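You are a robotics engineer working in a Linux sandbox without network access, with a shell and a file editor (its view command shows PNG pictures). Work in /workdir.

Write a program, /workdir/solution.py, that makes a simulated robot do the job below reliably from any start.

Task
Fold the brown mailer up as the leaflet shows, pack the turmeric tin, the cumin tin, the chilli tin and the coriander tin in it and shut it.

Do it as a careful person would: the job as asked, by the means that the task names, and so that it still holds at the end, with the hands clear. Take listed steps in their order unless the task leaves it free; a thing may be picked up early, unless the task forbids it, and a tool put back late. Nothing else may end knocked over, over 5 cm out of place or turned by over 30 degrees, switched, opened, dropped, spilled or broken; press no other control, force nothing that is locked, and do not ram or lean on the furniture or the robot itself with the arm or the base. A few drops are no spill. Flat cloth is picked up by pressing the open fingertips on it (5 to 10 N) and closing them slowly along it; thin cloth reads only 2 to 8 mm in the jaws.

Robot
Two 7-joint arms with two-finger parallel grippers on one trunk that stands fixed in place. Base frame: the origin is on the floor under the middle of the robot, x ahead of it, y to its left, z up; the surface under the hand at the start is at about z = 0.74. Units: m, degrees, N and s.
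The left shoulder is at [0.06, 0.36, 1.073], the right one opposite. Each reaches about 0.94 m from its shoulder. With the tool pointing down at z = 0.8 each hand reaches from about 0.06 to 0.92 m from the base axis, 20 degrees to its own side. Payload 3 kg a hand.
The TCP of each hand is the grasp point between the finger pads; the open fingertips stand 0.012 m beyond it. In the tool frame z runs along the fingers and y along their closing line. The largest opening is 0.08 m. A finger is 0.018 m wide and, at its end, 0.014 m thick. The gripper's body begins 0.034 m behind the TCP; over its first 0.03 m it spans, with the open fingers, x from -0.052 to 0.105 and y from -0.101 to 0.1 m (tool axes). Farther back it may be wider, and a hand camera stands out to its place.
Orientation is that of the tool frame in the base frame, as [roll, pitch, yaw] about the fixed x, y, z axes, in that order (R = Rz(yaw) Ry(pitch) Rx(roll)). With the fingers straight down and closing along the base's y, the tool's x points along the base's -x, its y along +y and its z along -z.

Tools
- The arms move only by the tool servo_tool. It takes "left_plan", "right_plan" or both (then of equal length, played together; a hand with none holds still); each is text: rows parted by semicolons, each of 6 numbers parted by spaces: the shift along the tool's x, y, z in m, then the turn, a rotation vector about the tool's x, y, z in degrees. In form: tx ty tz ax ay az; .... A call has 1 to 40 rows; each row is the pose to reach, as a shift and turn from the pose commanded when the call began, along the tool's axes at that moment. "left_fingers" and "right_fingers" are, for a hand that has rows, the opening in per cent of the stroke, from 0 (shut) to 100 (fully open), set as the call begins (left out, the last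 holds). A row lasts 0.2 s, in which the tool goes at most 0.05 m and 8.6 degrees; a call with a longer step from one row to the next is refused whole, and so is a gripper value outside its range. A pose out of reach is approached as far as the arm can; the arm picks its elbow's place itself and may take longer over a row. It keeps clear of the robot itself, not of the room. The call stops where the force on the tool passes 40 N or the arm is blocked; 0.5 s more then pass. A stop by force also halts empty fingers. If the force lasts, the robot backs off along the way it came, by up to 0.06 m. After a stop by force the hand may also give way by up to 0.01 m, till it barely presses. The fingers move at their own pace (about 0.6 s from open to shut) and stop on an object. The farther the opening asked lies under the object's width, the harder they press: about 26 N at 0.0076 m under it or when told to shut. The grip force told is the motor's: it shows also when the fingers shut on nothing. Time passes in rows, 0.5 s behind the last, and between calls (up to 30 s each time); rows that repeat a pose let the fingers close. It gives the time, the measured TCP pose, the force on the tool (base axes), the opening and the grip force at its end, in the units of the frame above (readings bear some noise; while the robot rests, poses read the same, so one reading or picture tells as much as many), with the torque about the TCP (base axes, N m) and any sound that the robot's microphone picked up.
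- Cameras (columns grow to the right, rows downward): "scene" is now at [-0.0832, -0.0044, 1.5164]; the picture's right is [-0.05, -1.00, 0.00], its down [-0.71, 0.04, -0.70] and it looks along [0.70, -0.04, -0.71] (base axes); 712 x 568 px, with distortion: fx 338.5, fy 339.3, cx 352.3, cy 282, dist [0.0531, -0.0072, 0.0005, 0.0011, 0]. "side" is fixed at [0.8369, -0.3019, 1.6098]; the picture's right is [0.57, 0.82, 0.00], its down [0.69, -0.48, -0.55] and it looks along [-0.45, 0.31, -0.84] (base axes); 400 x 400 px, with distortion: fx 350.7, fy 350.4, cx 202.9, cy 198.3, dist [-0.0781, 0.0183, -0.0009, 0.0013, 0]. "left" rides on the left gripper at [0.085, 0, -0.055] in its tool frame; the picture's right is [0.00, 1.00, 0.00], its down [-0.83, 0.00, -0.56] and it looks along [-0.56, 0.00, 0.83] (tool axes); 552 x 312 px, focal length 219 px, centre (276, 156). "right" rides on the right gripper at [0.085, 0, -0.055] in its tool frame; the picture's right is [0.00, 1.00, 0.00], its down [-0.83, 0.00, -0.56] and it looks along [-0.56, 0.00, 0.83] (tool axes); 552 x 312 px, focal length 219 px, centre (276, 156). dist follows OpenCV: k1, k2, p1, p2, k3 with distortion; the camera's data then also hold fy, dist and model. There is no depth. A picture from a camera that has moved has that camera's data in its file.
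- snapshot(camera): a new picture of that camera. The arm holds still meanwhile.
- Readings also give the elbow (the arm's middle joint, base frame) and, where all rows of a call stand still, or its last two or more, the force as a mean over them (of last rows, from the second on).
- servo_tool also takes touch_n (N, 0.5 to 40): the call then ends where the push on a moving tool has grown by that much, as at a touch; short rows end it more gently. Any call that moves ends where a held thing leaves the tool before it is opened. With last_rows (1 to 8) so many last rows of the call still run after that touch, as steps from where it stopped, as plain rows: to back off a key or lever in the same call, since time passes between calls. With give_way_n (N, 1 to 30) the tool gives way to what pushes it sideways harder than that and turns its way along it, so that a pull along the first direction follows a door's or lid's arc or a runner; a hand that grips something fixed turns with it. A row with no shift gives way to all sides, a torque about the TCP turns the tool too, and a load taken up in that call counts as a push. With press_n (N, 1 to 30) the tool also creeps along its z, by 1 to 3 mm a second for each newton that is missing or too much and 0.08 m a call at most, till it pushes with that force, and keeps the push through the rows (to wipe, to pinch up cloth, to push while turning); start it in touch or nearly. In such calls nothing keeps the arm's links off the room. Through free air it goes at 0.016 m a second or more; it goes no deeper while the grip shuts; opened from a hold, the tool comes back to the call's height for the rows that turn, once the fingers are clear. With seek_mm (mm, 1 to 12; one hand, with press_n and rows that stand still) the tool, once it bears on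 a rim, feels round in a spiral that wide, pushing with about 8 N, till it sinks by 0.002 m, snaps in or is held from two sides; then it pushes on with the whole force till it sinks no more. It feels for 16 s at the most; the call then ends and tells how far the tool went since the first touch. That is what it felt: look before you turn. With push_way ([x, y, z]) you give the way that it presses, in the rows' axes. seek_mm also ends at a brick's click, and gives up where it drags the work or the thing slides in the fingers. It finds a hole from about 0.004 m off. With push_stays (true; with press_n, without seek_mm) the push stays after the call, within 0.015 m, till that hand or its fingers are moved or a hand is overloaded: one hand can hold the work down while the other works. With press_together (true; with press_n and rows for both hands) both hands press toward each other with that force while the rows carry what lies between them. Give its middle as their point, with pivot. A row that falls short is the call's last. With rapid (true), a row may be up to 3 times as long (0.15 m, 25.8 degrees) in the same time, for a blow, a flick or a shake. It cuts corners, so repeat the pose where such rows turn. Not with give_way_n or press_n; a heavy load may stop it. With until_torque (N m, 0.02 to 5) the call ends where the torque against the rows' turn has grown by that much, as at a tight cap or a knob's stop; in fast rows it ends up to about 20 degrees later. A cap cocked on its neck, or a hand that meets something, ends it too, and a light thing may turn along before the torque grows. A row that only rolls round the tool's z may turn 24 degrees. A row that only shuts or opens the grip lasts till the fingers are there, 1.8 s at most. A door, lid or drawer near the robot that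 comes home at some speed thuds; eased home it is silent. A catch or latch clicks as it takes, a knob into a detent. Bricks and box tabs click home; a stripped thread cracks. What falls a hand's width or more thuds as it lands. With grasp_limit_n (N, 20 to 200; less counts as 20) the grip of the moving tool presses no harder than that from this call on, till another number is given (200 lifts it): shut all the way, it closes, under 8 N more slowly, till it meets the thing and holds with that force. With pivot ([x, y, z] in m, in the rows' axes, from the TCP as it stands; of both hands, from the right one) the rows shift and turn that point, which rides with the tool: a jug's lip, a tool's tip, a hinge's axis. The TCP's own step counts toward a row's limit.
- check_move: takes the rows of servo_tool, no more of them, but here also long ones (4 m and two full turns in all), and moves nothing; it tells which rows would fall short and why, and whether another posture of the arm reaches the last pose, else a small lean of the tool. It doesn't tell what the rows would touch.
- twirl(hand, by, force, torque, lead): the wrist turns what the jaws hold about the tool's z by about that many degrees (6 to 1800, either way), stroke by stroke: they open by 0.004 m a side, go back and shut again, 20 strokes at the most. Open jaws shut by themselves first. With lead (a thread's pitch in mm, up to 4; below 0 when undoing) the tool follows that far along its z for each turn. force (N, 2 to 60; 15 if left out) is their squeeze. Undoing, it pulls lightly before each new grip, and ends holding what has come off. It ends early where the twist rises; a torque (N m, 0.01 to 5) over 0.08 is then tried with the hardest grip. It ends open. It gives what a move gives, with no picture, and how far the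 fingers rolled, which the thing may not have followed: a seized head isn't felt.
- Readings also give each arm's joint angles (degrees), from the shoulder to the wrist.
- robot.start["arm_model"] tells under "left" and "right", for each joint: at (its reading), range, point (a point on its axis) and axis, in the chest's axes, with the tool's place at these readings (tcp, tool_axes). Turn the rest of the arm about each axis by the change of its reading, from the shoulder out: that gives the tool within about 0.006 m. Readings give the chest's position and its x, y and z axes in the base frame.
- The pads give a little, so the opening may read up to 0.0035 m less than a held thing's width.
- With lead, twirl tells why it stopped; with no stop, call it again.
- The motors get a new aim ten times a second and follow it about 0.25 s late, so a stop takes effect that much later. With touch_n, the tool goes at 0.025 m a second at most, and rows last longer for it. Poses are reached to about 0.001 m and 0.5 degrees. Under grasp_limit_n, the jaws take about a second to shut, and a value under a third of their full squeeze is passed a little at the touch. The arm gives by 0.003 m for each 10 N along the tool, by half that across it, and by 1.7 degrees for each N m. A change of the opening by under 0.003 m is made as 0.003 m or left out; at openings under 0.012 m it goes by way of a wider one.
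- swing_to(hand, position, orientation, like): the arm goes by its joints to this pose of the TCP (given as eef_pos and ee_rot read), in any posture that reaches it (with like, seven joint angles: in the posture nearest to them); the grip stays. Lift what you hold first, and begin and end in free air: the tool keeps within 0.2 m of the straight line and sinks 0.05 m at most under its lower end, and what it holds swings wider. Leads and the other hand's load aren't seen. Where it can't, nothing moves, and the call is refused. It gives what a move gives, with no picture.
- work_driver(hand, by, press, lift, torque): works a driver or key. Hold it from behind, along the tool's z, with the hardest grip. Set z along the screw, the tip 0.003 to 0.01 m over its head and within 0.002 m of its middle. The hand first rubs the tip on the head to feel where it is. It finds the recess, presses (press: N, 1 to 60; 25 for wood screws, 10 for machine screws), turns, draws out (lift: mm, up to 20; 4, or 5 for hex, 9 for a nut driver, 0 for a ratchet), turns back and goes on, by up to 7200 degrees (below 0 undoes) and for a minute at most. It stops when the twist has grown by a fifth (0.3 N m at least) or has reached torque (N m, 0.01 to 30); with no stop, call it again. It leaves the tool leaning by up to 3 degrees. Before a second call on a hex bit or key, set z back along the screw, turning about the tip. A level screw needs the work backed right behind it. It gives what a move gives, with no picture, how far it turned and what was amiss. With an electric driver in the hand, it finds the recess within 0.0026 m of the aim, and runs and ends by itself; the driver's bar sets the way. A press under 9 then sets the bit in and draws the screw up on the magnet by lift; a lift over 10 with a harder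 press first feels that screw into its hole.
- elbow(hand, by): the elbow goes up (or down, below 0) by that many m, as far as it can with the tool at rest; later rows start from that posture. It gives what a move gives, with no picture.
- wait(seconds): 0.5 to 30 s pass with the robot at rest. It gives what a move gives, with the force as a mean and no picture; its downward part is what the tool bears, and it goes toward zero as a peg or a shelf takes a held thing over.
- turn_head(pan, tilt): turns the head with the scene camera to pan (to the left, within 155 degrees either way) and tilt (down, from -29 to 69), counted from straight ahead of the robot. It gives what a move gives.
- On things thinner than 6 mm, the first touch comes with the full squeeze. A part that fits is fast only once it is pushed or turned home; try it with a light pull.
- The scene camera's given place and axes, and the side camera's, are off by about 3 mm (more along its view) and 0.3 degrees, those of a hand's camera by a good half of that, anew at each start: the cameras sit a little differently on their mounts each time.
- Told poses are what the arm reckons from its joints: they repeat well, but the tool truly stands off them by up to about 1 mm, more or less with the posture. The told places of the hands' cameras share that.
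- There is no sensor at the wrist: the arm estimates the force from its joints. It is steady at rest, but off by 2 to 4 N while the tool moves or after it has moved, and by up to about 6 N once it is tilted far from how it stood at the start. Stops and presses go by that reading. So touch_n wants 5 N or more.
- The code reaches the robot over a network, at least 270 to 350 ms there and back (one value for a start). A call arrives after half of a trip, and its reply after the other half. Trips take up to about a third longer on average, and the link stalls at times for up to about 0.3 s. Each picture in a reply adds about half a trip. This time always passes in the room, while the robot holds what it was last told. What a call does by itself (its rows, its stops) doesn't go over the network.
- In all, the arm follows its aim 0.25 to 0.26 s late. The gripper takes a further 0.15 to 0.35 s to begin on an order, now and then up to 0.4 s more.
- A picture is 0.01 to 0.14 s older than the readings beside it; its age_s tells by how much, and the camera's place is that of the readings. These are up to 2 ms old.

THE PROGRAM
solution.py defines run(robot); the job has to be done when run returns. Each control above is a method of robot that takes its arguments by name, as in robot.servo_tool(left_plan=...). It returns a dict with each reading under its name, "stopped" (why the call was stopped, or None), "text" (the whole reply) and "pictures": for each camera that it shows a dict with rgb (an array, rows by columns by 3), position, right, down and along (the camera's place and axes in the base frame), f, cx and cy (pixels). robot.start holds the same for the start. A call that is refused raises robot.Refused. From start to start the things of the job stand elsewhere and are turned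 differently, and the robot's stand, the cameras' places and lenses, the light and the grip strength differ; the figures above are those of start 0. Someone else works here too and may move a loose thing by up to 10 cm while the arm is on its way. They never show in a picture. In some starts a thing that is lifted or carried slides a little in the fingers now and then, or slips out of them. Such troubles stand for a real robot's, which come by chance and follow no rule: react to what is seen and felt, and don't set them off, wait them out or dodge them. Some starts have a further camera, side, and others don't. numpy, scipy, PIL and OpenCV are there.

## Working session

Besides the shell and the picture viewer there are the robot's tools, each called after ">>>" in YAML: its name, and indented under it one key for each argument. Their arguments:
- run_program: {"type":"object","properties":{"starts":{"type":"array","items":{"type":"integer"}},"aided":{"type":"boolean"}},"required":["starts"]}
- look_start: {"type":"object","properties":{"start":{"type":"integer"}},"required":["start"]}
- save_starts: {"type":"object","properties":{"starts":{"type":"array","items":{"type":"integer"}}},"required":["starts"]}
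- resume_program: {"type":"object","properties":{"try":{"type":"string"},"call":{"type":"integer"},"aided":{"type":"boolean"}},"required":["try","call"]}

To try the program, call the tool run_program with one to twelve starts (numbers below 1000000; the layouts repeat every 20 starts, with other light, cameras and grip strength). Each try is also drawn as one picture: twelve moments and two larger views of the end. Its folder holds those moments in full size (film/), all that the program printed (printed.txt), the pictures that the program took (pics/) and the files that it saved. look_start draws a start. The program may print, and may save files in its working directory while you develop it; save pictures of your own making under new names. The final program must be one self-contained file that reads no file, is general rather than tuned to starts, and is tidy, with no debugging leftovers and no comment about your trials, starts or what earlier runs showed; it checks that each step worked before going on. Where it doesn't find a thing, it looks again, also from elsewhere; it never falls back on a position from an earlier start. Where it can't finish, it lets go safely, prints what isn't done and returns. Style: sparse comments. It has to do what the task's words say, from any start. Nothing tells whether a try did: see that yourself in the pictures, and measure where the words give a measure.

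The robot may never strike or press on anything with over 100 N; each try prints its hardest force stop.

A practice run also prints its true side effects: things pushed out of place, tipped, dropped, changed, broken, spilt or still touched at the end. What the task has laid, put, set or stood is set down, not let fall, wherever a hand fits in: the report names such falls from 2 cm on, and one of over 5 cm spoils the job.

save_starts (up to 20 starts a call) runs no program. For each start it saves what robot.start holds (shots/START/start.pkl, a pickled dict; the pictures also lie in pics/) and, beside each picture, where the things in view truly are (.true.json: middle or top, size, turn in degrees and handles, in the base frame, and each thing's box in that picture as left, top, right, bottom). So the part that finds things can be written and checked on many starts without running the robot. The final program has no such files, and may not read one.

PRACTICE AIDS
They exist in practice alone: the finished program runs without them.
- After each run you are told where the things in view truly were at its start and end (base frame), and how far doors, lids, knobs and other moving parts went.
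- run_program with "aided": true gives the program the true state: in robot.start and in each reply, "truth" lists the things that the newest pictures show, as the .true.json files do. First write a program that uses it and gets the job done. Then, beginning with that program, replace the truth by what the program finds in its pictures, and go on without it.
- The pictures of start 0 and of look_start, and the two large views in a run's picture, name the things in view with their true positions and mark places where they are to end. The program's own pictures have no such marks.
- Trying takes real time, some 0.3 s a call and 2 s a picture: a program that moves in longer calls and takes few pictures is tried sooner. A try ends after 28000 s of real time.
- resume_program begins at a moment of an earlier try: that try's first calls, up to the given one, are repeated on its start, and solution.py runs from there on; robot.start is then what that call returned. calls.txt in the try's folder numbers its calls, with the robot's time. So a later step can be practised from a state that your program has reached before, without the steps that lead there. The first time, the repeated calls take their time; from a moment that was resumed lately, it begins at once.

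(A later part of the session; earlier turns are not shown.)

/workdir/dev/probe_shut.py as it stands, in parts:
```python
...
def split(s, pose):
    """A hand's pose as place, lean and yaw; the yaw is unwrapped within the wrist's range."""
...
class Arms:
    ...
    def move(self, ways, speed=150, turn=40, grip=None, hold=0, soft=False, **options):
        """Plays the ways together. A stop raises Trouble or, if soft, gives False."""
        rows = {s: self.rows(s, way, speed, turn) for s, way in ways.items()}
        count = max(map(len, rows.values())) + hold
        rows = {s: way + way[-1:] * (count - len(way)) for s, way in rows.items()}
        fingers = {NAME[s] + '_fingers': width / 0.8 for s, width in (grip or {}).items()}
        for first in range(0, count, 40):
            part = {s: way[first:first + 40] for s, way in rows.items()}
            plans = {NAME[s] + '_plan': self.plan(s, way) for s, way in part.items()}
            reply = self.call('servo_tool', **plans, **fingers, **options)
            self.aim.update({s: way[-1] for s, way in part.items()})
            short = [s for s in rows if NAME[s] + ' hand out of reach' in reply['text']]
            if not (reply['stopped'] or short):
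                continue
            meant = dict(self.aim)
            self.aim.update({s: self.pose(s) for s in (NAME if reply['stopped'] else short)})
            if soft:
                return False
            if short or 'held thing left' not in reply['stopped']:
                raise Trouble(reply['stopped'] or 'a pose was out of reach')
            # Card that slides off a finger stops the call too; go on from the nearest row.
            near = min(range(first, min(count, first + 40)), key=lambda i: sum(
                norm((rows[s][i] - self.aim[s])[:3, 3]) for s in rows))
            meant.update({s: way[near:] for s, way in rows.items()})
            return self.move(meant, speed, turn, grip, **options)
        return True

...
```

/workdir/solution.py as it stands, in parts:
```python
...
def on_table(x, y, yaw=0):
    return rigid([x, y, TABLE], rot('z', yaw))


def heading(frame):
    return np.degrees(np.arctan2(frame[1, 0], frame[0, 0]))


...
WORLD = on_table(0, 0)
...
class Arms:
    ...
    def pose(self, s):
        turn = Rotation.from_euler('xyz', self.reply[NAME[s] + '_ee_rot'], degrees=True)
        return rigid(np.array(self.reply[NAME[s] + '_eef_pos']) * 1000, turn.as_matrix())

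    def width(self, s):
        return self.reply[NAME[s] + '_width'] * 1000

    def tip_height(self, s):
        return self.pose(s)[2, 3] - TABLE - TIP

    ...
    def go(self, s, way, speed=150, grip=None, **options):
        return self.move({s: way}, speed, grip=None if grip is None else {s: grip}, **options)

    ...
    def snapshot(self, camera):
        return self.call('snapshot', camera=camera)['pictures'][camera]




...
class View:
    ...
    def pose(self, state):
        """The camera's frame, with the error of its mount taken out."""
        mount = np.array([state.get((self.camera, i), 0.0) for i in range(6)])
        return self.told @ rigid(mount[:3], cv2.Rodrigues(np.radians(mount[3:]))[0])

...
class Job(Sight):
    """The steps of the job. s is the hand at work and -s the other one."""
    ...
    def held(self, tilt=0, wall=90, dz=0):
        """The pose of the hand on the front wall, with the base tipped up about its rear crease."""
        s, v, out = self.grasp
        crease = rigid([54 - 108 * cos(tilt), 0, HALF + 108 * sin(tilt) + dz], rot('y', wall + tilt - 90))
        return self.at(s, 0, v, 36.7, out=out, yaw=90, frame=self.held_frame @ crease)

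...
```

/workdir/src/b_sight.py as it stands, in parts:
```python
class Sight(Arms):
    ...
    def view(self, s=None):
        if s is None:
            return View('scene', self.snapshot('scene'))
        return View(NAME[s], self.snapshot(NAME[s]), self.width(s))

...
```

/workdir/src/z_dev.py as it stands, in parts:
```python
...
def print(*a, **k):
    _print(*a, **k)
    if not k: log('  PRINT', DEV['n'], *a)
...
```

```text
truly, at the end (base frame, m): brown mailer middle [0.421, 0.043, 0.762], turned -134.0 degrees; turmeric tin middle [0.666, 0.37, 0.753], turned -107.0 degrees; brown mailer inside top [0.425, 0.04, 0.762], turned -134.0 degrees; cumin tin middle [0.666, 0.29, 0.753], turned -12.0 degrees; chilli tin middle [0.666, -0.371, 0.753], turned 11.0 degrees; coriander tin middle [0.667, -0.291, 0.753], turned 162.0 degrees; brown mailer left front ear middle [0.466, 0.157, 0.808], turned to -8.0 degrees (shut 90.0, open 0.0); brown mailer left inner wall middle [0.548, 0.174, 0.763], turned to -0.0 degrees (shut 90.0, open 0.0); brown mailer left wall top middle [0.527, 0.152, 0.762], turned to 0.1 degrees (shut 90.0, open 0.0); brown mailer left outer wall middle [0.505, 0.13, 0.762], turned to 0.6 degrees (shut 90.0, open 0.0); brown mailer right lid wing middle [0.465, -0.141, 0.742], turned to 0.0 degrees (shut 90.0, open 0.0); brown mailer tuck flap middle [0.59, -0.119, 0.742], turned to -0.0 degrees (shut 90.0, open 0.0); brown mailer front wall middle [0.39, 0.073, 0.809], turned to 81.1 degrees (shut 90.0, open 0.0); brown mailer left back ear middle [0.555, 0.072, 0.742], turned to 0.5 degrees (shut 90.0, open 0.0); brown mailer lid middle [0.535, -0.067, 0.742], turned to 0.2 degrees (shut 90.0, open 0.0); brown mailer right back ear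 middle [0.398, -0.092, 0.742], turned to 0.0 degrees (shut 90.0, open 0.0)
truly, parts that move: brown mailer left inner wall turns from 90 (shut) to 0 (open) degrees: 0 at the start, 0 to 0 on the way, -0 at the end; brown mailer left wall top turns from 90 (shut) to 0 (open) degrees: 0 at the start, 0 to 0.1 on the way, 0.1 at the end; brown mailer right lid wing turns from 90 (shut) to 0 (open) degrees: 0 at the start, 0 to 0 on the way, 0 at the end; brown mailer tuck flap turns from 90 (shut) to 0 (open) degrees: -0 at the start, -0 to -0 on the way, -0 at the end; brown mailer left outer wall turns from 90 (shut) to 0 (open) degrees: -0 at the start, -0 to 5.3 on the way, 0.6 at the end; brown mailer left back ear turns from 90 (shut) to 0 (open) degrees: 0 at the start, 0 to 0.5 on the way, 0.5 at the end; brown mailer left front ear turns from 90 (shut) to 0 (open) degrees: -0 at the start, -19.7 to -0 on the way, -8 at the end; brown mailer lid turns from 90 (shut) to 0 (open) degrees: -0 at the start, -0 to 0.2 on the way, 0.2 at the end
Starting again on the back wall: stopped in row 11 (right hand): the force on the tool passed its limit at 40 N (the readings are from after the stop); the commanded pose is now the measured one
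Starting again on the back wall: the mailer is not where it should be
Starting again on the back wall: the mailer is not where it should be
Starting again on the back wall: the mailer is not where it should be
Starting again on the back wall: the mailer is not where it should be
Not done, with all that follows it: the back wall

start 379: the program ran to its end; ended at 1092 s after 503 calls; force stops 0; side effects: none; picture: runs/091_start379/film.png
truly, at the start (base frame, m): brown mailer middle [0.416, -0.037, 0.741], turned -126.0 degrees; turmeric tin middle [0.387, 0.164, 0.753], turned 139.0 degrees; brown mailer inside top [0.419, -0.039, 0.743], turned -126.0 degrees; cumin tin middle [0.578, 0.22, 0.753], turned 170.0 degrees; chilli tin middle [0.685, -0.366, 0.753], turned 124.0 degrees; coriander tin middle [0.529, -0.316, 0.753], turned -81.0 degrees; brown mailer right lid wing middle [0.486, -0.215, 0.741], turned to 0.0 degrees (shut 90.0, open 0.0); brown mailer tuck flap middle [0.607, -0.178, 0.741], turned to -0.0 degrees (shut 90.0, open 0.0); brown mailer right back ear middle [0.413, -0.176, 0.741], turned to 0.0 degrees (shut 90.0, open 0.0); brown mailer lid middle [0.546, -0.133, 0.741], turned to -0.0 degrees (shut 90.0, open 0.0); brown mailer left inner wall middle [0.524, 0.11, 0.741], turned to 0.0 degrees (shut 90.0, open 0.0); brown mailer left wall top middle [0.506, 0.085, 0.741], turned to 0.0 degrees (shut 90.0, open 0.0); brown mailer left outer wall middle [0.487, 0.061, 0.741], turned to -0.0 degrees (shut 90.0, open 0.0); brown mailer left front ear middle [0.418, 0.102, 0.741], turned to -0.0 degrees (shut 90.0, open 0.0); brown mailer back wall middle [0.481, -0.085, 0.741], turned to -0.0 degrees (shut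 90.0, open 0.0); brown mailer left back ear middle [0.547, 0.007, 0.741], turned to 0.0 degrees (shut 90.0, open 0.0)
truly, at the end (base frame, m): brown mailer middle [0.51, 0.005, 0.741], turned -87.0 degrees; turmeric tin middle [0.49, 0.034, 0.756], turned 172.0 degrees; brown mailer inside top [0.514, 0.005, 0.743], turned -87.0 degrees; cumin tin middle [0.536, 0.037, 0.756], turned -143.0 degrees; chilli tin middle [0.494, -0.027, 0.756], turned 112.0 degrees; coriander tin middle [0.538, -0.023, 0.756], turned -143.0 degrees; brown mailer left wall top middle [0.505, 0.095, 0.796], turned to 91.1 degrees (shut 90.0, open 0.0); brown mailer right wall top middle [0.514, -0.085, 0.797], turned to 90.5 degrees (shut 90.0, open 0.0); brown mailer left outer wall middle [0.505, 0.098, 0.769], turned to 89.5 degrees (shut 90.0, open 0.0); brown mailer left back ear middle [0.535, 0.097, 0.767], turned to 89.5 degrees (shut 90.0, open 0.0); brown mailer left lid wing middle [0.505, 0.087, 0.776], turned to 88.8 degrees (shut 90.0, open 0.0); brown mailer left inner wall middle [0.505, 0.091, 0.769], turned to 88.2 degrees (shut 90.0, open 0.0); brown mailer right outer wall middle [0.515, -0.088, 0.769], turned to 89.5 degrees (shut 90.0, open 0.0); brown mailer left front ear middle [0.474, 0.093, 0.768], turned to 89.5 degrees (shut 90.0, open 0.0); brown mailer right front ear middle [0.484, -0.087, 0.768], turned to 89.5 degrees (shut 90.0, open 0.0); brown mailer right inner wall middle [0.514, -0.081, 0.769], turned to 88.8 degrees (shut 90.0, open 0.0)
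truly, parts that move: brown mailer right lid wing turns from 90 (shut) to 0 (open) degrees: 0 at the start, 0 to 162.8 on the way, 88.8 at the end; brown mailer tuck flap turns from 90 (shut) to 0 (open) degrees: -0 at the start, -1.5 to 115.2 on the way, 89.7 at the end; brown mailer right back ear turns from 90 (shut) to 0 (open) degrees: 0 at the start, -1.2 to 124.8 on the way, 89.5 at the end; brown mailer lid turns from 90 (shut) to 0 (open) degrees: -0 at the start, -0.5 to 89.9 on the way, 89.9 at the end; brown mailer left inner wall turns from 90 (shut) to 0 (open) degrees: 0 at the start, 0 to 107.7 on the way, 88.2 at the end; brown mailer left wall top turns from 90 (shut) to 0 (open) degrees: 0 at the start, -0.1 to 98.8 on the way, 91.1 at the end; brown mailer left outer wall turns from 90 (shut) to 0 (open) degrees: -0 at the start, -0.2 to 90.5 on the way, 89.5 at the end; brown mailer left front ear turns from 90 (shut) to 0 (open) degrees: -0 at the start, -20.2 to 159.7 on the way, 89.5 at the end

start 362: the program ran to its end; ended at 1094 s after 499 calls; force stops 0; side effects: none; picture: runs/091_start362/film.png
truly, at the start (base frame, m): brown mailer middle [0.437, -0.029, 0.741], turned -69.0 degrees; turmeric tin middle [0.637, 0.194, 0.753], turned -175.0 degrees; brown mailer inside top [0.441, -0.028, 0.743], turned -69.0 degrees; cumin tin middle [0.678, 0.317, 0.753], turned -153.0 degrees; chilli tin middle [0.443, -0.312, 0.753], turned -141.0 degrees; coriander tin middle [0.567, -0.273, 0.753], turned 99.0 degrees; brown mailer right inner wall middle [0.501, -0.2, 0.741], turned to 0.0 degrees (shut 90.0, open 0.0); brown mailer right wall top middle [0.491, -0.171, 0.741], turned to 0.0 degrees (shut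 90.0, open 0.0); brown mailer right outer wall middle [0.48, -0.143, 0.741], turned to -0.0 degrees (shut 90.0, open 0.0); brown mailer right front ear middle [0.402, -0.164, 0.741], turned to -0.0 degrees (shut 90.0, open 0.0); brown mailer left lid wing middle [0.553, 0.123, 0.741], turned to 0.0 degrees (shut 90.0, open 0.0); brown mailer right back ear middle [0.552, -0.107, 0.741], turned to 0.0 degrees (shut 90.0, open 0.0); brown mailer left back ear middle [0.472, 0.105, 0.741], turned to 0.0 degrees (shut 90.0, open 0.0); brown mailer tuck flap middle [0.66, 0.054, 0.741], turned to -0.0 degrees (shut 90.0, open 0.0); brown mailer front wall middle [0.361, -0.058, 0.741], turned to 0.0 degrees (shut 90.0, open 0.0); brown mailer lid middle [0.588, 0.028, 0.741], turned to -0.0 degrees (shut 90.0, open 0.0)
truly, at the end (base frame, m): brown mailer middle [0.51, 0.004, 0.741], turned -88.0 degrees; turmeric tin middle [0.489, 0.033, 0.756], turned -142.0 degrees; brown mailer inside top [0.514, 0.004, 0.743], turned -88.0 degrees; cumin tin middle [0.534, 0.036, 0.756], turned -144.0 degrees; chilli tin middle [0.492, -0.027, 0.756], turned -168.0 degrees; coriander tin middle [0.536, -0.024, 0.756], turned 59.0 degrees; brown mailer left wall top middle [0.506, 0.094, 0.796], turned to 90.6 degrees (shut 90.0, open 0.0); brown mailer right wall top middle [0.513, -0.086, 0.797], turned to 90.3 degrees (shut 90.0, open 0.0); brown mailer left outer wall middle [0.506, 0.097, 0.769], turned to 89.5 degrees (shut 90.0, open 0.0); brown mailer left back ear middle [0.536, 0.095, 0.767], turned to 89.5 degrees (shut 90.0, open 0.0); brown mailer left lid wing middle [0.507, 0.086, 0.775], turned to 88.8 degrees (shut 90.0, open 0.0); brown mailer left inner wall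 middle [0.507, 0.09, 0.769], turned to 88.7 degrees (shut 90.0, open 0.0); brown mailer right outer wall middle [0.513, -0.09, 0.769], turned to 89.5 degrees (shut 90.0, open 0.0); brown mailer left front ear middle [0.476, 0.093, 0.768], turned to 89.5 degrees (shut 90.0, open 0.0); brown mailer right front ear middle [0.483, -0.088, 0.768], turned to 89.5 degrees (shut 90.0, open 0.0); brown mailer right inner wall middle [0.513, -0.083, 0.769], turned to 89.0 degrees (shut 90.0, open 0.0)
truly, parts that move: brown mailer right inner wall turns from 90 (shut) to 0 (open) degrees: 0 at the start, 0 to 109.9 on the way, 89 at the end; brown mailer right wall top turns from 90 (shut) to 0 (open) degrees: 0 at the start, 0 to 97.8 on the way, 90.3 at the end; brown mailer right outer wall turns from 90 (shut) to 0 (open) degrees: -0 at the start, -0 to 90.5 on the way, 89.5 at the end; brown mailer right front ear turns from 90 (shut) to 0 (open) degrees: -0 at the start, -19.9 to 159.3 on the way, 89.5 at the end; brown mailer left lid wing turns from 90 (shut) to 0 (open) degrees: 0 at the start, 0 to 172 on the way, 88.8 at the end; brown mailer right back ear turns from 90 (shut) to 0 (open) degrees: 0 at the start, -1.2 to 127.1 on the way, 89.5 at the end; brown mailer left back ear turns from 90 (shut) to 0 (open) degrees: 0 at the start, -3.9 to 125.8 on the way, 89.5 at the end; brown mailer tuck flap turns from 90 (shut) to 0 (open) degrees: -0 at the start, -1.5 to 112.8 on the way, 89.6 at the end

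start 349: the program ran to its end; ended at 1085 s after 503 calls; force stops 0; side effects: none; picture: runs/091_start349/film.png
truly, at the start (base frame, m): brown mailer middle [0.376, -0.033, 0.741], turned -93.0 degrees; turmeric tin middle [0.502, 0.252, 0.753], turned 15.0 degrees; brown mailer inside top [0.38, -0.033, 0.743], turned -93.0 degrees; cumin tin middle [0.441, 0.323, 0.753], turned -22.0 degrees; chilli tin middle [0.61, -0.28, 0.753], turned 93.0 degrees; coriander tin middle [0.36, -0.298, 0.753], turned 11.0 degrees; brown mailer right lid wing middle [0.532, -0.144, 0.741], turned to 0.0 degrees (shut 90.0, open 0.0); brown mailer right back ear middle [0.449, -0.151, 0.741], turned to 0.0 degrees (shut 90.0, open 0.0); brown mailer right inner wall middle [0.365, -0.215, 0.741], turned to 0.0 degrees (shut 90.0, open 0.0); brown mailer right wall top middle [0.367, -0.184, 0.741], turned to 0.0 degrees (shut 90.0, open 0.0); brown mailer right outer wall middle [0.369, -0.153, 0.741], turned to -0.0 degrees (shut 90.0, open 0.0); leaflet middle [0.724, -0.016, 0.887], turned -89.0 degrees; brown mailer lid middle [0.537, -0.042, 0.741], turned to -0.0 degrees (shut 90.0, open 0.0); brown mailer tuck flap middle [0.613, -0.047, 0.741], turned to -0.0 degrees (shut 90.0, open 0.0); leaflet middle [0.881, 0.265, 0.885], turned 90.0 degrees; leaflet middle [0.881, -0.275, 0.885], turned 90.0 degrees
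truly, at the end (base frame, m): brown mailer middle [0.478, 0.0, 0.741], turned -88.0 degrees; turmeric tin middle [0.504, 0.03, 0.756], turned 59.0 degrees; brown mailer inside top [0.482, 0.0, 0.743], turned -88.0 degrees; cumin tin middle [0.459, 0.028, 0.756], turned 10.0 degrees; chilli tin middle [0.507, -0.03, 0.756], turned 60.0 degrees; coriander tin middle [0.463, -0.031, 0.756], turned -16.0 degrees; brown mailer right wall top middle [0.482, -0.09, 0.797], turned to 90.1 degrees (shut 90.0, open 0.0); brown mailer left wall top middle [0.474, 0.09, 0.796], turned to 90.8 degrees (shut 90.0, open 0.0); brown mailer left back ear middle [0.504, 0.091, 0.767], turned to 89.5 degrees (shut 90.0, open 0.0); brown mailer right outer wall middle [0.482, -0.094, 0.769], turned to 89.5 degrees (shut 90.0, open 0.0); brown mailer left outer wall middle [0.474, 0.093, 0.769], turned to 89.5 degrees (shut 90.0, open 0.0); brown mailer right back ear middle [0.512, -0.089, 0.767], turned to 89.5 degrees (shut 90.0, open 0.0); brown mailer right lid wing middle [0.482, -0.083, 0.776], turned to 88.8 degrees (shut 90.0, open 0.0); brown mailer right inner wall middle [0.482, -0.087, 0.769], turned to 89.1 degrees (shut 90.0, open 0.0); brown mailer left lid wing middle [0.475, 0.082, 0.776], turned to 88.8 degrees (shut 90.0, open 0.0); brown mailer left inner wall middle [0.474, 0.086, 0.769], turned to 88.5 degrees (shut 90.0, open 0.0)
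truly, parts that move: brown mailer right lid wing turns from 90 (shut) to 0 (open) degrees: 0 at the start, 0 to 162.7 on the way, 88.8 at the end; brown mailer right back ear turns from 90 (shut) to 0 (open) degrees: 0 at the start, -1.3 to 126.4 on the way, 89.5 at the end; brown mailer right inner wall turns from 90 (shut) to 0 (open) degrees: 0 at the start, 0 to 109.7 on the way, 89.1 at the end; brown mailer right wall top turns from 90 (shut) to 0 (open) degrees: 0 at the start, 0 to 94.7 on the way, 90.1 at the end; brown mailer right outer wall turns from 90 (shut) to 0 (open) degrees: -0 at the start, -0 to 90.5 on the way, 89.5 at the end; brown mailer lid turns from 90 (shut) to 0 (open) degrees: -0 at the start, -0.5 to 89.7 on the way, 89.7 at the end; brown mailer tuck flap turns from 90 (shut) to 0 (open) degrees: -0 at the start, -1.6 to 113.4 on the way, 89.8 at the end; brown mailer left inner wall turns from 90 (shut) to 0 (open) degrees: 0 at the start, 0 to 104 on the way, 88.5 at the end

start 345: the program ran to its end; ended at 1174 s after 544 calls; force stops 1, the hardest at 40 N; side effects: none; picture: runs/091_start345/film.png
truly, at the start (base frame, m): brown mailer middle [0.503, -0.003, 0.741], turned -68.0 degrees; turmeric tin middle [0.523, 0.265, 0.753], turned -58.0 degrees; brown mailer inside top [0.507, -0.001, 0.743], turned -68.0 degrees; cumin tin middle [0.729, 0.201, 0.753], turned -92.0 degrees; chilli tin middle [0.509, -0.301, 0.753], turned -46.0 degrees; coriander tin middle [0.702, -0.249, 0.753], turned 69.0 degrees; brown mailer left lid wing middle [0.616, 0.152, 0.741], turned to 0.0 degrees (shut 90.0, open 0.0); brown mailer left back ear middle [0.536, 0.133, 0.741], turned to 0.0 degrees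 (shut 90.0, open 0.0); brown mailer lid middle [0.653, 0.057, 0.741], turned to -0.0 degrees (shut 90.0, open 0.0); brown mailer right inner wall middle [0.571, -0.172, 0.741], turned to 0.0 degrees (shut 90.0, open 0.0); brown mailer tuck flap middle [0.724, 0.086, 0.741], turned to -0.0 degrees (shut 90.0, open 0.0); brown mailer left wall top middle [0.447, 0.138, 0.741], turned to 0.0 degrees (shut 90.0, open 0.0); brown mailer back wall middle [0.579, 0.028, 0.741], turned to -0.0 degrees (shut 90.0, open 0.0); brown mailer left outer wall middle [0.459, 0.11, 0.741], turned to -0.0 degrees (shut 90.0, open 0.0); brown mailer right wall top middle [0.56, -0.144, 0.741], turned to 0.0 degrees (shut 90.0, open 0.0); brown mailer left inner wall middle [0.436, 0.167, 0.741], turned to 0.0 degrees (shut 90.0, open 0.0)
truly, at the end (base frame, m): brown mailer middle [0.508, 0.004, 0.741], turned -87.0 degrees; turmeric tin middle [0.484, 0.033, 0.756], turned -24.0 degrees; brown mailer inside top [0.512, 0.004, 0.743], turned -87.0 degrees; cumin tin middle [0.531, 0.037, 0.756], turned -53.0 degrees; chilli tin middle [0.489, -0.027, 0.756], turned -73.0 degrees; coriander tin middle [0.534, -0.025, 0.756], turned 35.0 degrees; brown mailer left wall top middle [0.503, 0.094, 0.797], turned to 90.5 degrees (shut 90.0, open 0.0); brown mailer right wall top middle [0.512, -0.087, 0.797], turned to 90.1 degrees (shut 90.0, open 0.0); brown mailer left outer wall middle [0.503, 0.097, 0.769], turned to 89.5 degrees (shut 90.0, open 0.0); brown mailer left back ear middle [0.533, 0.095, 0.767], turned to 89.5 degrees (shut 90.0, open 0.0); brown mailer right outer wall middle [0.512, -0.09, 0.769], turned to 89.5 degrees (shut 90.0, open 0.0); brown mailer left inner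 wall middle [0.503, 0.09, 0.769], turned to 88.8 degrees (shut 90.0, open 0.0); brown mailer left lid wing middle [0.504, 0.086, 0.774], turned to 89.4 degrees (shut 90.0, open 0.0); brown mailer left front ear middle [0.473, 0.092, 0.768], turned to 89.5 degrees (shut 90.0, open 0.0); brown mailer right front ear middle [0.481, -0.088, 0.768], turned to 89.5 degrees (shut 90.0, open 0.0); brown mailer right inner wall middle [0.512, -0.083, 0.769], turned to 89.1 degrees (shut 90.0, open 0.0)
truly, parts that move: brown mailer left lid wing turns from 90 (shut) to 0 (open) degrees: 0 at the start, 0 to 172 on the way, 89.4 at the end; brown mailer left back ear turns from 90 (shut) to 0 (open) degrees: 0 at the start, -3.8 to 125.5 on the way, 89.5 at the end; brown mailer lid turns from 90 (shut) to 0 (open) degrees: -0 at the start, -0.3 to 91 on the way, 91 at the end; brown mailer right inner wall turns from 90 (shut) to 0 (open) degrees: 0 at the start, 0 to 109.2 on the way, 89.1 at the end; brown mailer tuck flap turns from 90 (shut) to 0 (open) degrees: -0 at the start, -1.3 to 117 on the way, 88.5 at the end; brown mailer left wall top turns from 90 (shut) to 0 (open) degrees: 0 at the start, -0.1 to 98.8 on the way, 90.5 at the end; brown mailer back wall turns from 90 (shut) to 0 (open) degrees: -0 at the start, -0 to 91.4 on the way, 91.2 at the end; brown mailer left outer wall turns from 90 (shut) to 0 (open) degrees: -0 at the start, -0.8 to 90.5 on the way, 89.5 at the end
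Starting again on shutting the lid: stopped in row 23 (right hand): the force on the tool passed its limit at 40 N (the readings are from after the stop); the commanded pose is now the measured one

start 352: the program ran to its end; ended at 1161 s after 528 calls; force stops 1, the hardest at 42 N; side effects: none; picture: runs/091_start352/film.png
truly, at the start (base frame, m): brown mailer middle [0.497, -0.035, 0.741], turned -61.0 degrees; turmeric tin middle [0.598, 0.22, 0.753], turned -164.0 degrees; brown mailer inside top [0.501, -0.033, 0.743], turned -61.0 degrees; cumin tin middle [0.841, 0.101, 0.753], turned 56.0 degrees; chilli tin middle [0.662, -0.299, 0.753], turned 16.0 degrees; coriander tin middle [0.601, -0.416, 0.753], turned -143.0 degrees; brown mailer left back ear middle [0.512, 0.103, 0.741], turned to 0.0 degrees (shut 90.0, open 0.0); brown mailer left lid wing middle [0.589, 0.134, 0.741], turned to 0.0 degrees (shut 90.0, open 0.0); brown mailer right inner wall middle [0.587, -0.194, 0.741], turned to 0.0 degrees (shut 90.0, open 0.0); brown mailer left outer wall middle [0.438, 0.071, 0.741], turned to -0.0 degrees (shut 90.0, open 0.0); brown mailer left wall top middle [0.423, 0.097, 0.741], turned to 0.0 degrees (shut 90.0, open 0.0); brown mailer left inner wall middle [0.408, 0.124, 0.741], turned to 0.0 degrees (shut 90.0, open 0.0); brown mailer right front ear middle [0.483, -0.173, 0.741], turned to -0.0 degrees (shut 90.0, open 0.0); brown mailer right wall top middle [0.572, -0.167, 0.741], turned to 0.0 degrees (shut 90.0, open 0.0); brown mailer back wall middle [0.569, 0.005, 0.741], turned to -0.0 degrees (shut 90.0, open 0.0); brown mailer right outer wall middle [0.557, -0.14, 0.741], turned to -0.0 degrees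 (shut 90.0, open 0.0)
truly, at the end (base frame, m): brown mailer middle [0.506, 0.006, 0.741], turned -87.0 degrees; turmeric tin middle [0.486, 0.034, 0.756], turned -130.0 degrees; brown mailer inside top [0.51, 0.006, 0.743], turned -87.0 degrees; cumin tin middle [0.531, 0.038, 0.756], turned 126.0 degrees; chilli tin middle [0.532, -0.022, 0.756], turned 3.0 degrees; coriander tin middle [0.49, -0.024, 0.756], turned -164.0 degrees; brown mailer left wall top middle [0.502, 0.096, 0.796], turned to 90.7 degrees (shut 90.0, open 0.0); brown mailer right wall top middle [0.51, -0.084, 0.797], turned to 89.5 degrees (shut 90.0, open 0.0); brown mailer left outer wall middle [0.502, 0.099, 0.769], turned to 89.5 degrees (shut 90.0, open 0.0); brown mailer left back ear middle [0.532, 0.097, 0.767], turned to 89.5 degrees (shut 90.0, open 0.0); brown mailer left inner wall middle [0.502, 0.092, 0.769], turned to 88.6 degrees (shut 90.0, open 0.0); brown mailer left lid wing middle [0.502, 0.088, 0.775], turned to 88.9 degrees (shut 90.0, open 0.0); brown mailer left front ear middle [0.471, 0.094, 0.768], turned to 89.5 degrees (shut 90.0, open 0.0); brown mailer right outer wall middle [0.511, -0.088, 0.769], turned to 89.5 degrees (shut 90.0, open 0.0); brown mailer right front ear middle [0.48, -0.086, 0.768], turned to 89.5 degrees (shut 90.0, open 0.0); brown mailer right inner wall middle [0.51, -0.081, 0.77], turned to 89.8 degrees (shut 90.0, open 0.0)
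truly, parts that move: brown mailer left back ear turns from 90 (shut) to 0 (open) degrees: 0 at the start, -4.1 to 126.1 on the way, 89.5 at the end; brown mailer left lid wing turns from 90 (shut) to 0 (open) degrees: 0 at the start, 0 to 172 on the way, 88.9 at the end; brown mailer right inner wall turns from 90 (shut) to 0 (open) degrees: 0 at the start, 0 to 109.8 on the way, 89.8 at the end; brown mailer left outer wall turns from 90 (shut) to 0 (open) degrees: -0 at the start, -0.1 to 90.5 on the way, 89.5 at the end; brown mailer left wall top turns from 90 (shut) to 0 (open) degrees: 0 at the start, -0.1 to 98.9 on the way, 90.7 at the end; brown mailer left inner wall turns from 90 (shut) to 0 (open) degrees: 0 at the start, 0 to 107.5 on the way, 88.6 at the end; brown mailer right front ear turns from 90 (shut) to 0 (open) degrees: -0 at the start, -17.9 to 159.1 on the way, 89.5 at the end; brown mailer right wall top turns from 90 (shut) to 0 (open) degrees: 0 at the start, 0 to 94.5 on the way, 89.5 at the end
Starting again on shutting the lid: stopped in row 21 (right hand): the force on the tool passed its limit at 42 N (the readings are from after the stop); the commanded pose is now the measured one

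start 334: the program ran to its end; ended at 1150 s after 522 calls; force stops 0; side effects: none; picture: runs/091_start334/film.png
truly, at the start (base frame, m): brown mailer middle [0.527, -0.041, 0.741], turned -57.0 degrees; turmeric tin middle [0.537, 0.24, 0.753], turned 30.0 degrees; brown mailer inside top [0.53, -0.039, 0.743], turned -57.0 degrees; cumin tin middle [0.659, 0.309, 0.753], turned -20.0 degrees; chilli tin middle [0.621, -0.297, 0.753], turned 39.0 degrees; coriander tin middle [0.72, -0.326, 0.753], turned 82.0 degrees; brown mailer left lid wing middle [0.608, 0.133, 0.741], turned to 0.0 degrees (shut 90.0, open 0.0); brown mailer right front ear middle [0.521, -0.18, 0.741], turned to -0.0 degrees (shut 90.0, open 0.0); brown mailer left back ear middle [0.533, 0.098, 0.741], turned to 0.0 degrees (shut 90.0, open 0.0); brown mailer front wall middle [0.458, -0.085, 0.741], turned to 0.0 degrees (shut 90.0, open 0.0); brown mailer tuck flap middle [0.727, 0.088, 0.741], turned to -0.0 degrees (shut 90.0, open 0.0); brown mailer right outer wall middle [0.592, -0.143, 0.741], turned to -0.0 degrees (shut 90.0, open 0.0); brown mailer right wall top middle [0.609, -0.168, 0.741], turned to 0.0 degrees (shut 90.0, open 0.0); brown mailer lid middle [0.663, 0.047, 0.741], turned to -0.0 degrees (shut 90.0, open 0.0); brown mailer right inner wall middle [0.625, -0.194, 0.741], turned to 0.0 degrees (shut 90.0, open 0.0); brown mailer back wall middle [0.595, 0.003, 0.741], turned to -0.0 degrees (shut 90.0, open 0.0)
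truly, at the end (base frame, m): brown mailer middle [0.507, 0.003, 0.741], turned -87.0 degrees; turmeric tin middle [0.487, 0.032, 0.756], turned 63.0 degrees; brown mailer inside top [0.511, 0.003, 0.743], turned -87.0 degrees; cumin tin middle [0.531, 0.033, 0.756], turned 29.0 degrees; chilli tin middle [0.488, -0.027, 0.756], turned 11.0 degrees; coriander tin middle [0.532, -0.026, 0.756], turned 36.0 degrees; brown mailer left wall top middle [0.503, 0.093, 0.796], turned to 91.0 degrees (shut 90.0, open 0.0); brown mailer right wall top middle [0.511, -0.087, 0.796], turned to 90.5 degrees (shut 90.0, open 0.0); brown mailer left outer wall middle [0.502, 0.096, 0.769], turned to 89.5 degrees (shut 90.0, open 0.0); brown mailer left back ear middle [0.532, 0.094, 0.767], turned to 89.5 degrees (shut 90.0, open 0.0); brown mailer right outer wall middle [0.511, -0.091, 0.769], turned to 89.5 degrees (shut 90.0, open 0.0); brown mailer left lid wing middle [0.503, 0.085, 0.776], turned to 88.8 degrees (shut 90.0, open 0.0); brown mailer left inner wall middle [0.503, 0.089, 0.769], turned to 88.3 degrees (shut 90.0, open 0.0); brown mailer left front ear middle [0.472, 0.091, 0.768], turned to 89.5 degrees (shut 90.0, open 0.0); brown mailer right front ear middle [0.48, -0.089, 0.768], turned to 89.5 degrees (shut 90.0, open 0.0); brown mailer right lid wing middle [0.51, -0.08, 0.776], turned to 88.8 degrees (shut 90.0, open 0.0)
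truly, parts that move: brown mailer left lid wing turns from 90 (shut) to 0 (open) degrees: 0 at the start, 0 to 172 on the way, 88.8 at the end; brown mailer right front ear turns from 90 (shut) to 0 (open) degrees: -0 at the start, -18.2 to 158.2 on the way, 89.5 at the end; brown mailer left back ear turns from 90 (shut) to 0 (open) degrees: 0 at the start, -3.7 to 126.5 on the way, 89.5 at the end; brown mailer front wall turns from 90 (shut) to 0 (open) degrees: 0 at the start, 0 to 142.7 on the way, 89.1 at the end; brown mailer tuck flap turns from 90 (shut) to 0 (open) degrees: -0 at the start, -1.7 to 113.4 on the way, 90.1 at the end; brown mailer right outer wall turns from 90 (shut) to 0 (open) degrees: -0 at the start, -0 to 90.5 on the way, 89.5 at the end; brown mailer right wall top turns from 90 (shut) to 0 (open) degrees: 0 at the start, 0 to 96.8 on the way, 90.5 at the end; brown mailer lid turns from 90 (shut) to 0 (open) degrees: -0 at the start, -0.2 to 89.5 on the way, 89.5 at the end
```

```bash
cd /workdir; wc -l runs/091_start304/calls.txt; sed -n '78,135p' runs/091_start304/calls.txt | cut -c1-60 | awk '{printf "%s | ", $0}' | sed 's/servo_tool/sv/g; s/snapshot/snap/g' | cut -c1-3500
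```

```text
238 runs/091_start304/calls.txt
78 158.7 s sv | 79 160.1 s sv | 80 162.8 s sv | 81 163.1 s snap | 82 163.7 s snap | 83 164.3 s snap | 84 168.7 s sv | 85 169.1 s snap | 86 169.7 s snap | 87 170.2 s snap | 88 172.3 s sv | 89 173.8 s sv | 90 176.1 s sv | 91 180.2 s sv | 92 181.6 s sv | 93 182.0 s snap | 94 182.6 s snap | 95 183.2 s snap | 96 196.5 s sv | 97 196.9 s snap | 98 197.4 s snap | 99 198.0 s snap | 100 200.0 s sv | 101 201.5 s sv | 102 203.8 s sv | 103 205.5 s sv | 104 207.2 s sv | 105 207.5 s snap | 106 208.1 s snap | 107 208.7 s snap | 108 211.8 s sv | 109 215.2 s sv | 110 218.9 s sv | 111 220.5 s sv | 112 224.4 s sv | 113 225.7 s sv | 114 229.5 s sv | 115 231.1 s sv | 116 234.2 s sv | 117 238.1 s sv | 118 240.0 s sv | 119 265.8 s wait | 120 269.5 s sv | 121 274.0 s sv | 122 275.9 s sv | 123 278.8 s sv | 124 279.2 s snap | 125 279.8 s snap | 126 280.3 s snap | 127 284.4 s sv | 128 286.7 s sv | 129 288.5 s swing_to | 130 293.0 s sv | 131 293.4 s snap | 132 294.0 s snap | 133 294.6 s snap | 134 296.4 s sv | 135 298.2 s sv | 
```

View /workdir/runs/091_start304/film.png

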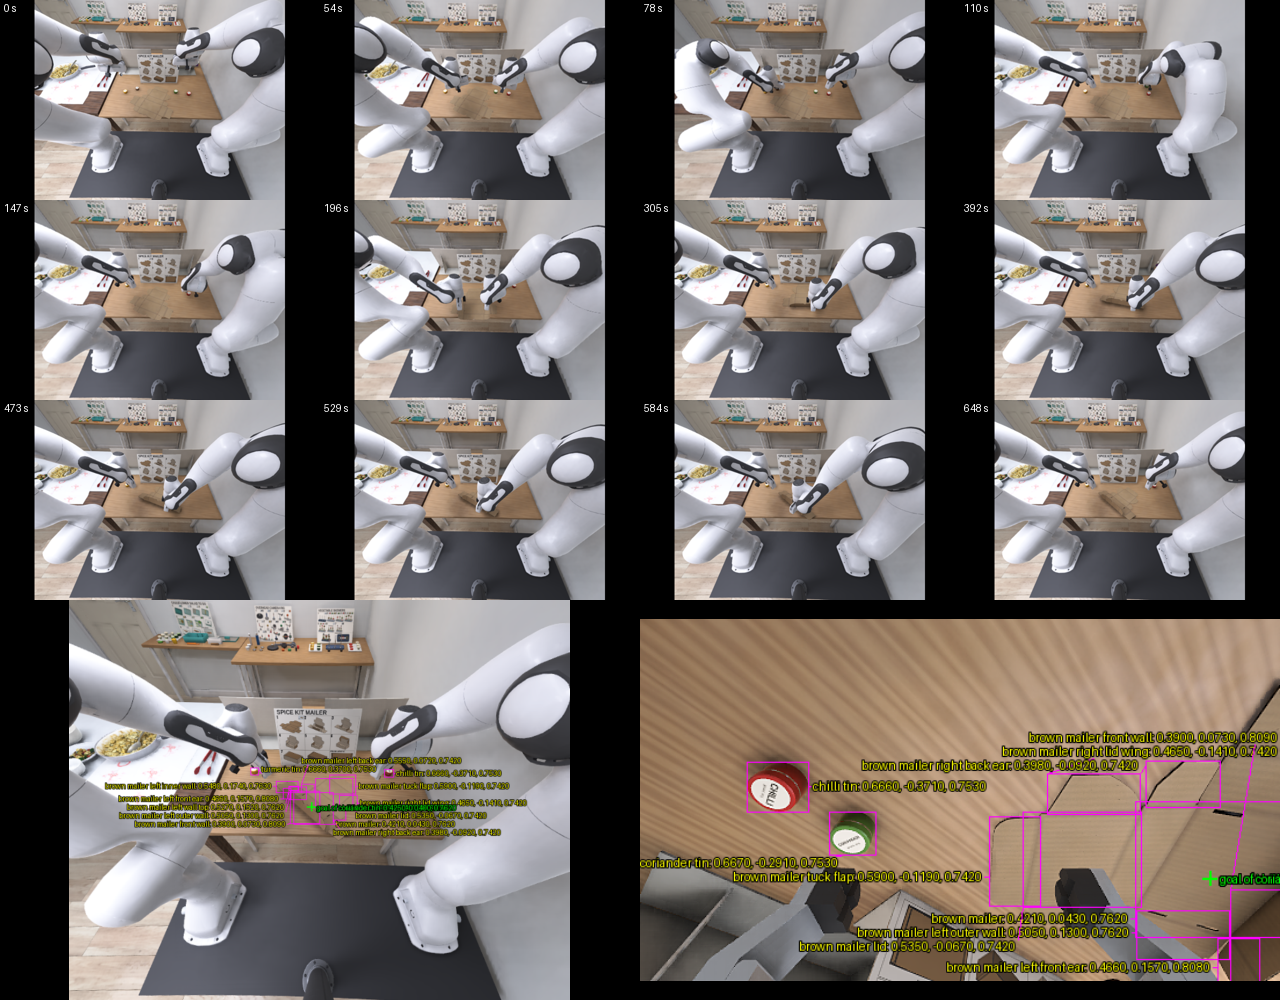

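```bash
cd /workdir && sed -n '/    # Front wall/,/    def touching/p' src/c_steps.py
```

```text
    # Front wall

    def drag_to_edge(self):
        """Slides the blank till its front wall overhangs the table."""
        goal = on_table(self.edge + 88.5, 60, -3)
        for _ in range(10):
            start = self.box
            change = inv(start) @ goal
            x, y = (goal - start)[:2, 3]
            if abs(x) < 6 and abs(y) < 20 and abs(heading(change)) < 3:
                return
            travel = {s: (change @ [0, s * 122, 0, 1])[:2] - [0, s * 122] for s in NAME}
            # The card follows only three quarters of the fingers' way.
            share = min(1, 70 / max(map(norm, travel.values()))) / 0.74
            spots = {s: [15, s * 122] - 0.13 * share * travel[s] for s in NAME}

            def at(s, z, done=0):
                frame = start @ rigid(change[:3, 3] * done, rot('z', heading(change) * done))
                return self.at(s, spots[s][0], s * spots[s][1], z, back=8, yaw=80, tip=(0, 14), frame=frame)

            self.move({s: self.over(s, at(s, 60), 70) for s in NAME}, 200, grip={L: 0, R: 0})
            if self.moved():
                continue
            self.move({s: at(s, 9) for s in NAME}, 80)
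            self.move({s: at(s, 4) for s in NAME}, 10)
            self.move({s: at(s, 0) for s in NAME}, 3)
            self.move({s: [at(s, 0, t) for t in np.linspace(0, share, 5)[1:]] for s in NAME}, 35, soft=True)
            self.move({s: raised(self.aim[s], 70) for s in NAME})
            self.look()
        raise Trouble('the blank could not be slid to the edge')

    def raise_front(self):
        def ramp(u, z, lean=30):
            return self.at(R, u, 68, z, back=-lean, yaw=180, tip=(9, 0))

        def arc(a, r, du=0, dz=0):
            return ramp(-54 - r * cos(a) - HALF * sin(a) + du, HALF + r * sin(a) - HALF * cos(a) + dz)

        self.drag_to_edge()
        self.aside(L, 130, 70)
        self.aside(R, 150, 100)
        self.go(R, [self.at(R, -60, 68, 80, yaw=180), ramp(-115, 30)], 200, 0)
        self.go(R, ramp(-110, -10), 60)
        self.press(L, 25, 55, 60, 80, back=22, yaw=180, tip=(9, 0))
        self.go(R, ramp(-102, -10), 10)
        self.go(R, [arc(a, 54.5, 6.5 + min(a, 20) / 10, -10) for a in range(0, 51, 5)], 25)
        # Every crease is folded well past its place and held, since card springs back.
        self.go(R, [arc(a, 42) for a in range(62, 141, 6)], 40)
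        self.go(R, [arc(145, 42), arc(151, 42)], 10)
        self.wait(25)
        self.go(R, [arc(a, 42) for a in range(139, 40, -12)] + [ramp(-115, 40), ramp(-115, 75, 10)], 80)
        self.aside(L, 90, 90)
        self.go(R, self.at(R, -20, 108, 120, yaw=150), 200)
        self.aside(R, 90)
        self.look({'front wall': 85, 'left front ear': -7, 'right front ear': -7})
        self.rest_both()

    def held(self, tilt=0, wall=90, dz=0):
        """The pose of the hand on the front wall, with the base tipped up about its rear crease."""
        s, v, out = self.grasp
        crease = rigid([54 - 108 * cos(tilt), 0, HALF + 108 * sin(tilt) + dz], rot('y', wall + tilt - 90))
        return self.at(s, 0, v, 36.7, out=out, yaw=90, frame=self.held_frame @ crease)

    def take_front(self, s, v=60, out=12):
        self.grasp, self.held_frame = (s, v, out), self.box
        self.slack = self.state['front wall']
        goal = self.held(wall=self.slack + 1)
        near = self.shifted(s, u=-10, pose=goal)
        self.go(s, self.over(s, self.shifted(s, u=-35, z=40, pose=near), 90)[:2] + [raised(near, 40)], 150, 40)
        if self.moved():
            raise Trouble('the mailer has been moved')
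        self.go(s, near, 80)
        self.go(s, goal, 40, 22)
        self.jaws(s, 0)
        if not 1.5 < self.width(s) < 5:
            raise Trouble('the front wall is not in the jaws')
        self.go(s, self.held(dz=0.3), turn=20)
        self.state['front wall'] = 90

    def carry(self, x, y):
        self.box, self.held_frame = on_table(x, y), on_table(x, y) @ inv(self.box) @ self.held_frame
        self.go(self.grasp[0], self.held(dz=0.5), 60, turn=25)
        self.look()
        if self.width(self.grasp[0]) < 1.5 or norm(self.box[:2, 3] - [x, y]) > 12:
            raise Trouble('the front wall has slipped in the jaws')

    def let_go(self):
        s = self.grasp[0]
        self.go(s, self.held(wall=88, dz=0.3), turn=25)
        self.go(s, self.shifted(s, u=-8), 15, 36)
        self.go(s, [self.shifted(s, z=45), self.shifted(s, u=-35, z=50)])
        self.grasp, self.state['front wall'] = None, self.slack

    def hold_front(self, s):
        if self.grasp and self.grasp[0] == s:
            return
        if self.grasp:
            self.let_go()
        self.rest_both()
        self.look()
        self.take_front(s)
        self.carry(min(500, self.foot - 192), 0)

    # Back wall

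    def bend_back(self):
        """Tips the base up against the pinned back wall, so that the lid then stands off the table."""
        self.aside(L, 150, 90)
        self.press(L, 70, 62, 60, 0, back=15, out=10, yaw=180, tip=(9, 14))
        self.go(R, [self.held(a, max(84, 90 - a)) for a in range(5, 55, 5)], 50)
        self.wait(10)
        self.go(R, [self.held(a, 86) for a in range(49, 29, -5)], 50)
        self.go(L, [self.shifted(L, z=40), self.shifted(L, 20, 140, 100)], 120)
        self.go(R, [self.held(a, max(86, 90 - a)) for a in range(25, -1, -5)], 50)

    def push_back(self):
        def behind(a, du=0):
            lean = np.interp(a, [25, 55], [12, 0])
            if a < 90:
                u, z = 54 + 208.5 * cos(a) + HALF - 20.5 * sin(lean), 208.5 * sin(a) - 20.5 * cos(lean)
            else:
                u, z = 54 + 188 * cos(a) + HALF * sin(a), HALF + 188 * sin(a) - HALF * cos(a)
            return self.at(R, u + du, 30, z, back=lean, tip=(9, 0))

        start = behind(14, 7)
        self.go(R, [self.at(R, 100, 150, 190, yaw=45), self.at(R, 268, 30, 160)], 200)
        self.go(R, [self.shifted(R, 6, 0, 40, start), start], 100, 0)
        self.go(R, [behind(a, -1) for a in range(14, 50, 4)], 40)
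        self.go(R, [behind(a) for a in (*range(52, 93, 4), *range(100, 149, 4))], 80)
        self.wait(30)
        self.go(R, [behind(a) for a in range(140, 75, -8)], 120)
        self.go(R, [self.at(R, 125, 30, 190), self.at(R, 100, 250, 230, yaw=45)], 200)

    def raise_back(self):
        self.take_front(R, 65, 0)
        if self.state['back wall'] < 15:
            self.carry(min(500, self.foot - 275), -40)
            self.bend_back()
            self.look({'back wall': 22})
        x = np.clip(self.foot - 345, 342, 465)
        self.carry(x, np.interp(x, [342, 465], [-15, -70]))
        self.press(L, 0, 194, 70, 50, yaw=90)
        self.let_go()
        for _ in range(2):
            self.push_back()
            self.look({'back wall': 80, 'lid': 3})
            if self.state['back wall'] > 60:
                break
        self.go(L, self.shifted(L, z=90))

    # Ears

    def touching(self, s, point, normal, **lean):
```

```bash
cd /workdir && sed -n '135,185p' runs/091_start304/calls.txt | awk '{printf "%s %d %s|", $1,$2,substr($4,1,2)}'; echo; ls runs/091_start304/pics | grep 'png' | tail -66 | head -36| tr '\n' ' '; python3 - <<'EOF'
from PIL import Image
import glob
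P=[p for p in sorted(glob.glob('/workdir/runs/091_start304/pics/*scene.png')) if int(p.split('/')[-1][:3])>=135][:8]
W=Image.new('RGB',(1440,600))
for i,p in enumerate(P):
    a=Image.open(p); w,h=a.size; W.paste(a.crop((w//2-95,h//2-55,w//2+85,h//2+95)).resize((360,300),Image.LANCZOS),((i%4)*360,(i//4)*300))
print([p[-13:-10] for p in P]); W.save('/tmp/a.png')
EOF
```

```text
135 298 se|136 300 se|137 301 se|138 304 se|139 305 sn|140 305 sn|141 306 sn|142 310 se|143 314 se|144 315 se|145 319 se|146 324 se|147 335 wa|148 337 se|149 340 se|150 343 se|151 345 se|152 348 se|153 353 se|154 355 se|155 360 se|156 362 se|157 364 se|158 365 sw|159 367 se|160 369 sw|161 369 sn|162 370 sn|163 370 sn|164 392 se|165 392 sn|166 392 sn|167 393 sn|168 411 se|169 413 se|170 414 se|171 417 se|172 420 se|173 422 se|174 424 se|175 426 se|176 426 sn|177 427 sn|178 427 sn|179 446 se|180 446 sn|181 447 sn|182 447 sn|183 465 se|184 466 sw|185 468 se|
047_scene.png 048_left.png 049_right.png 053_right.png 064_scene.png 065_left.png 066_right.png 070_left.png 081_scene.png 082_left.png 083_right.png 086_right.png 097_scene.png 098_left.png 099_right.png 101_scene.png 102_left.png 103_right.png 110_scene.png 111_left.png 112_right.png 115_scene.png 116_left.png 117_right.png 123_scene.png 124_left.png 125_right.png 145_scene.png 146_left.png 147_right.png 152_scene.png 153_left.png 154_right.png 160_scene.png 161_left.png 162_right.png ['145', '152', '160', '185', '190', '202', '206', '214']
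```

View /tmp/a.png

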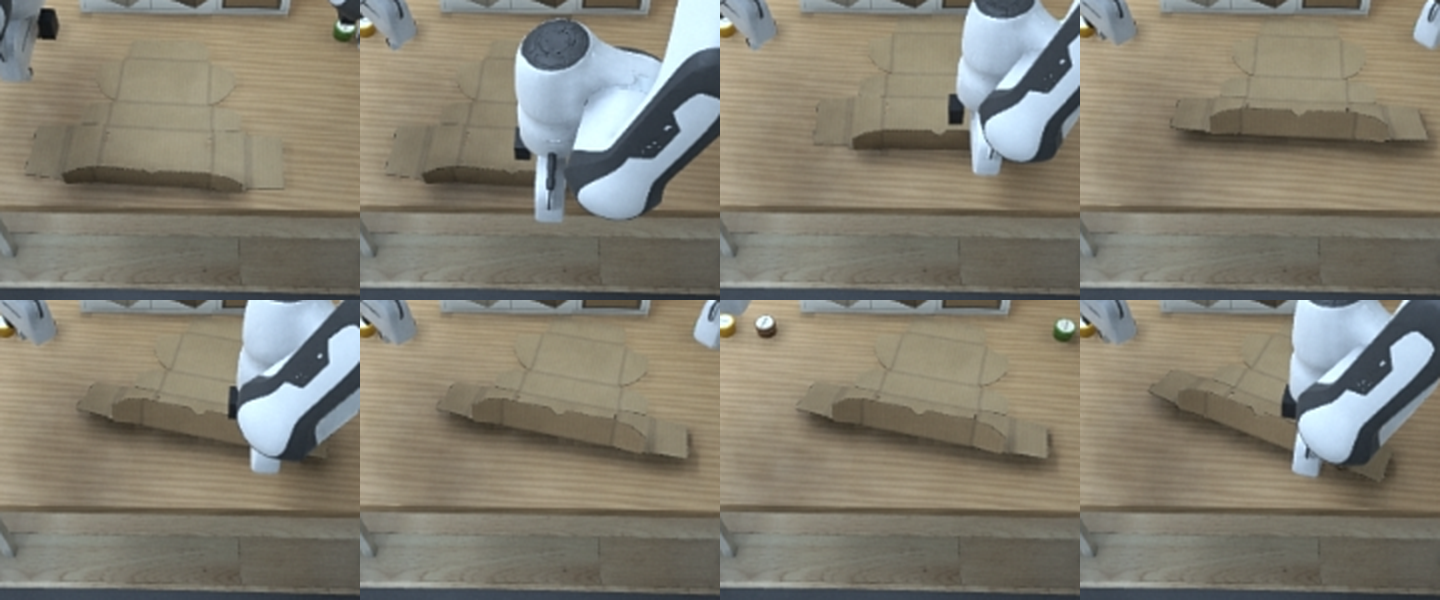

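```bash
cd /workdir && cat > dev/probe_tail.py <<'EOF'

def run(robot):
    j = Job(robot)
    def show(t):
        j.snapshot('scene'); r = j.reply; T = {x['name'][13:]: x for x in r.get('truth', [])}; n = lambda k: T[k]['now'] if k in T else np.nan
        c = (inv(j.pose(R)) @ [*np.array(T['front wall']['centre']) * 1000, 1])[:3].round(1) if 'front wall' in T else None
        print(t, np.round(r['left_force']), np.round(r['right_force']), round(j.width(R), 1), r['right_finger_force'], 'tip', round(j.tip_height(R), 1), 'wall in hand', c, n('front wall'), n('back wall'), [T[k]['centre'][2] for k in ('left front ear', 'right front ear', '') if k in T], (r.get('stopped') or '')[:40])
    show('s')
    j.grasp, j.held_frame = (R, 65, 0), WORLD
    F = j.pose(R) @ inv(j.held(34, 86)) @ WORLD; j.held_frame = j.box = on_table(F[0, 3], F[1, 3], heading(F))
    for a in (25, 15, 10, 5, 2):
        j.go(R, j.held(a, max(86, 90 - a)), 50, soft=True); show(a)
EOF
cat dev/final_v3.py dev/probe_tail.py > solution.py
```

```text
(no output)
```

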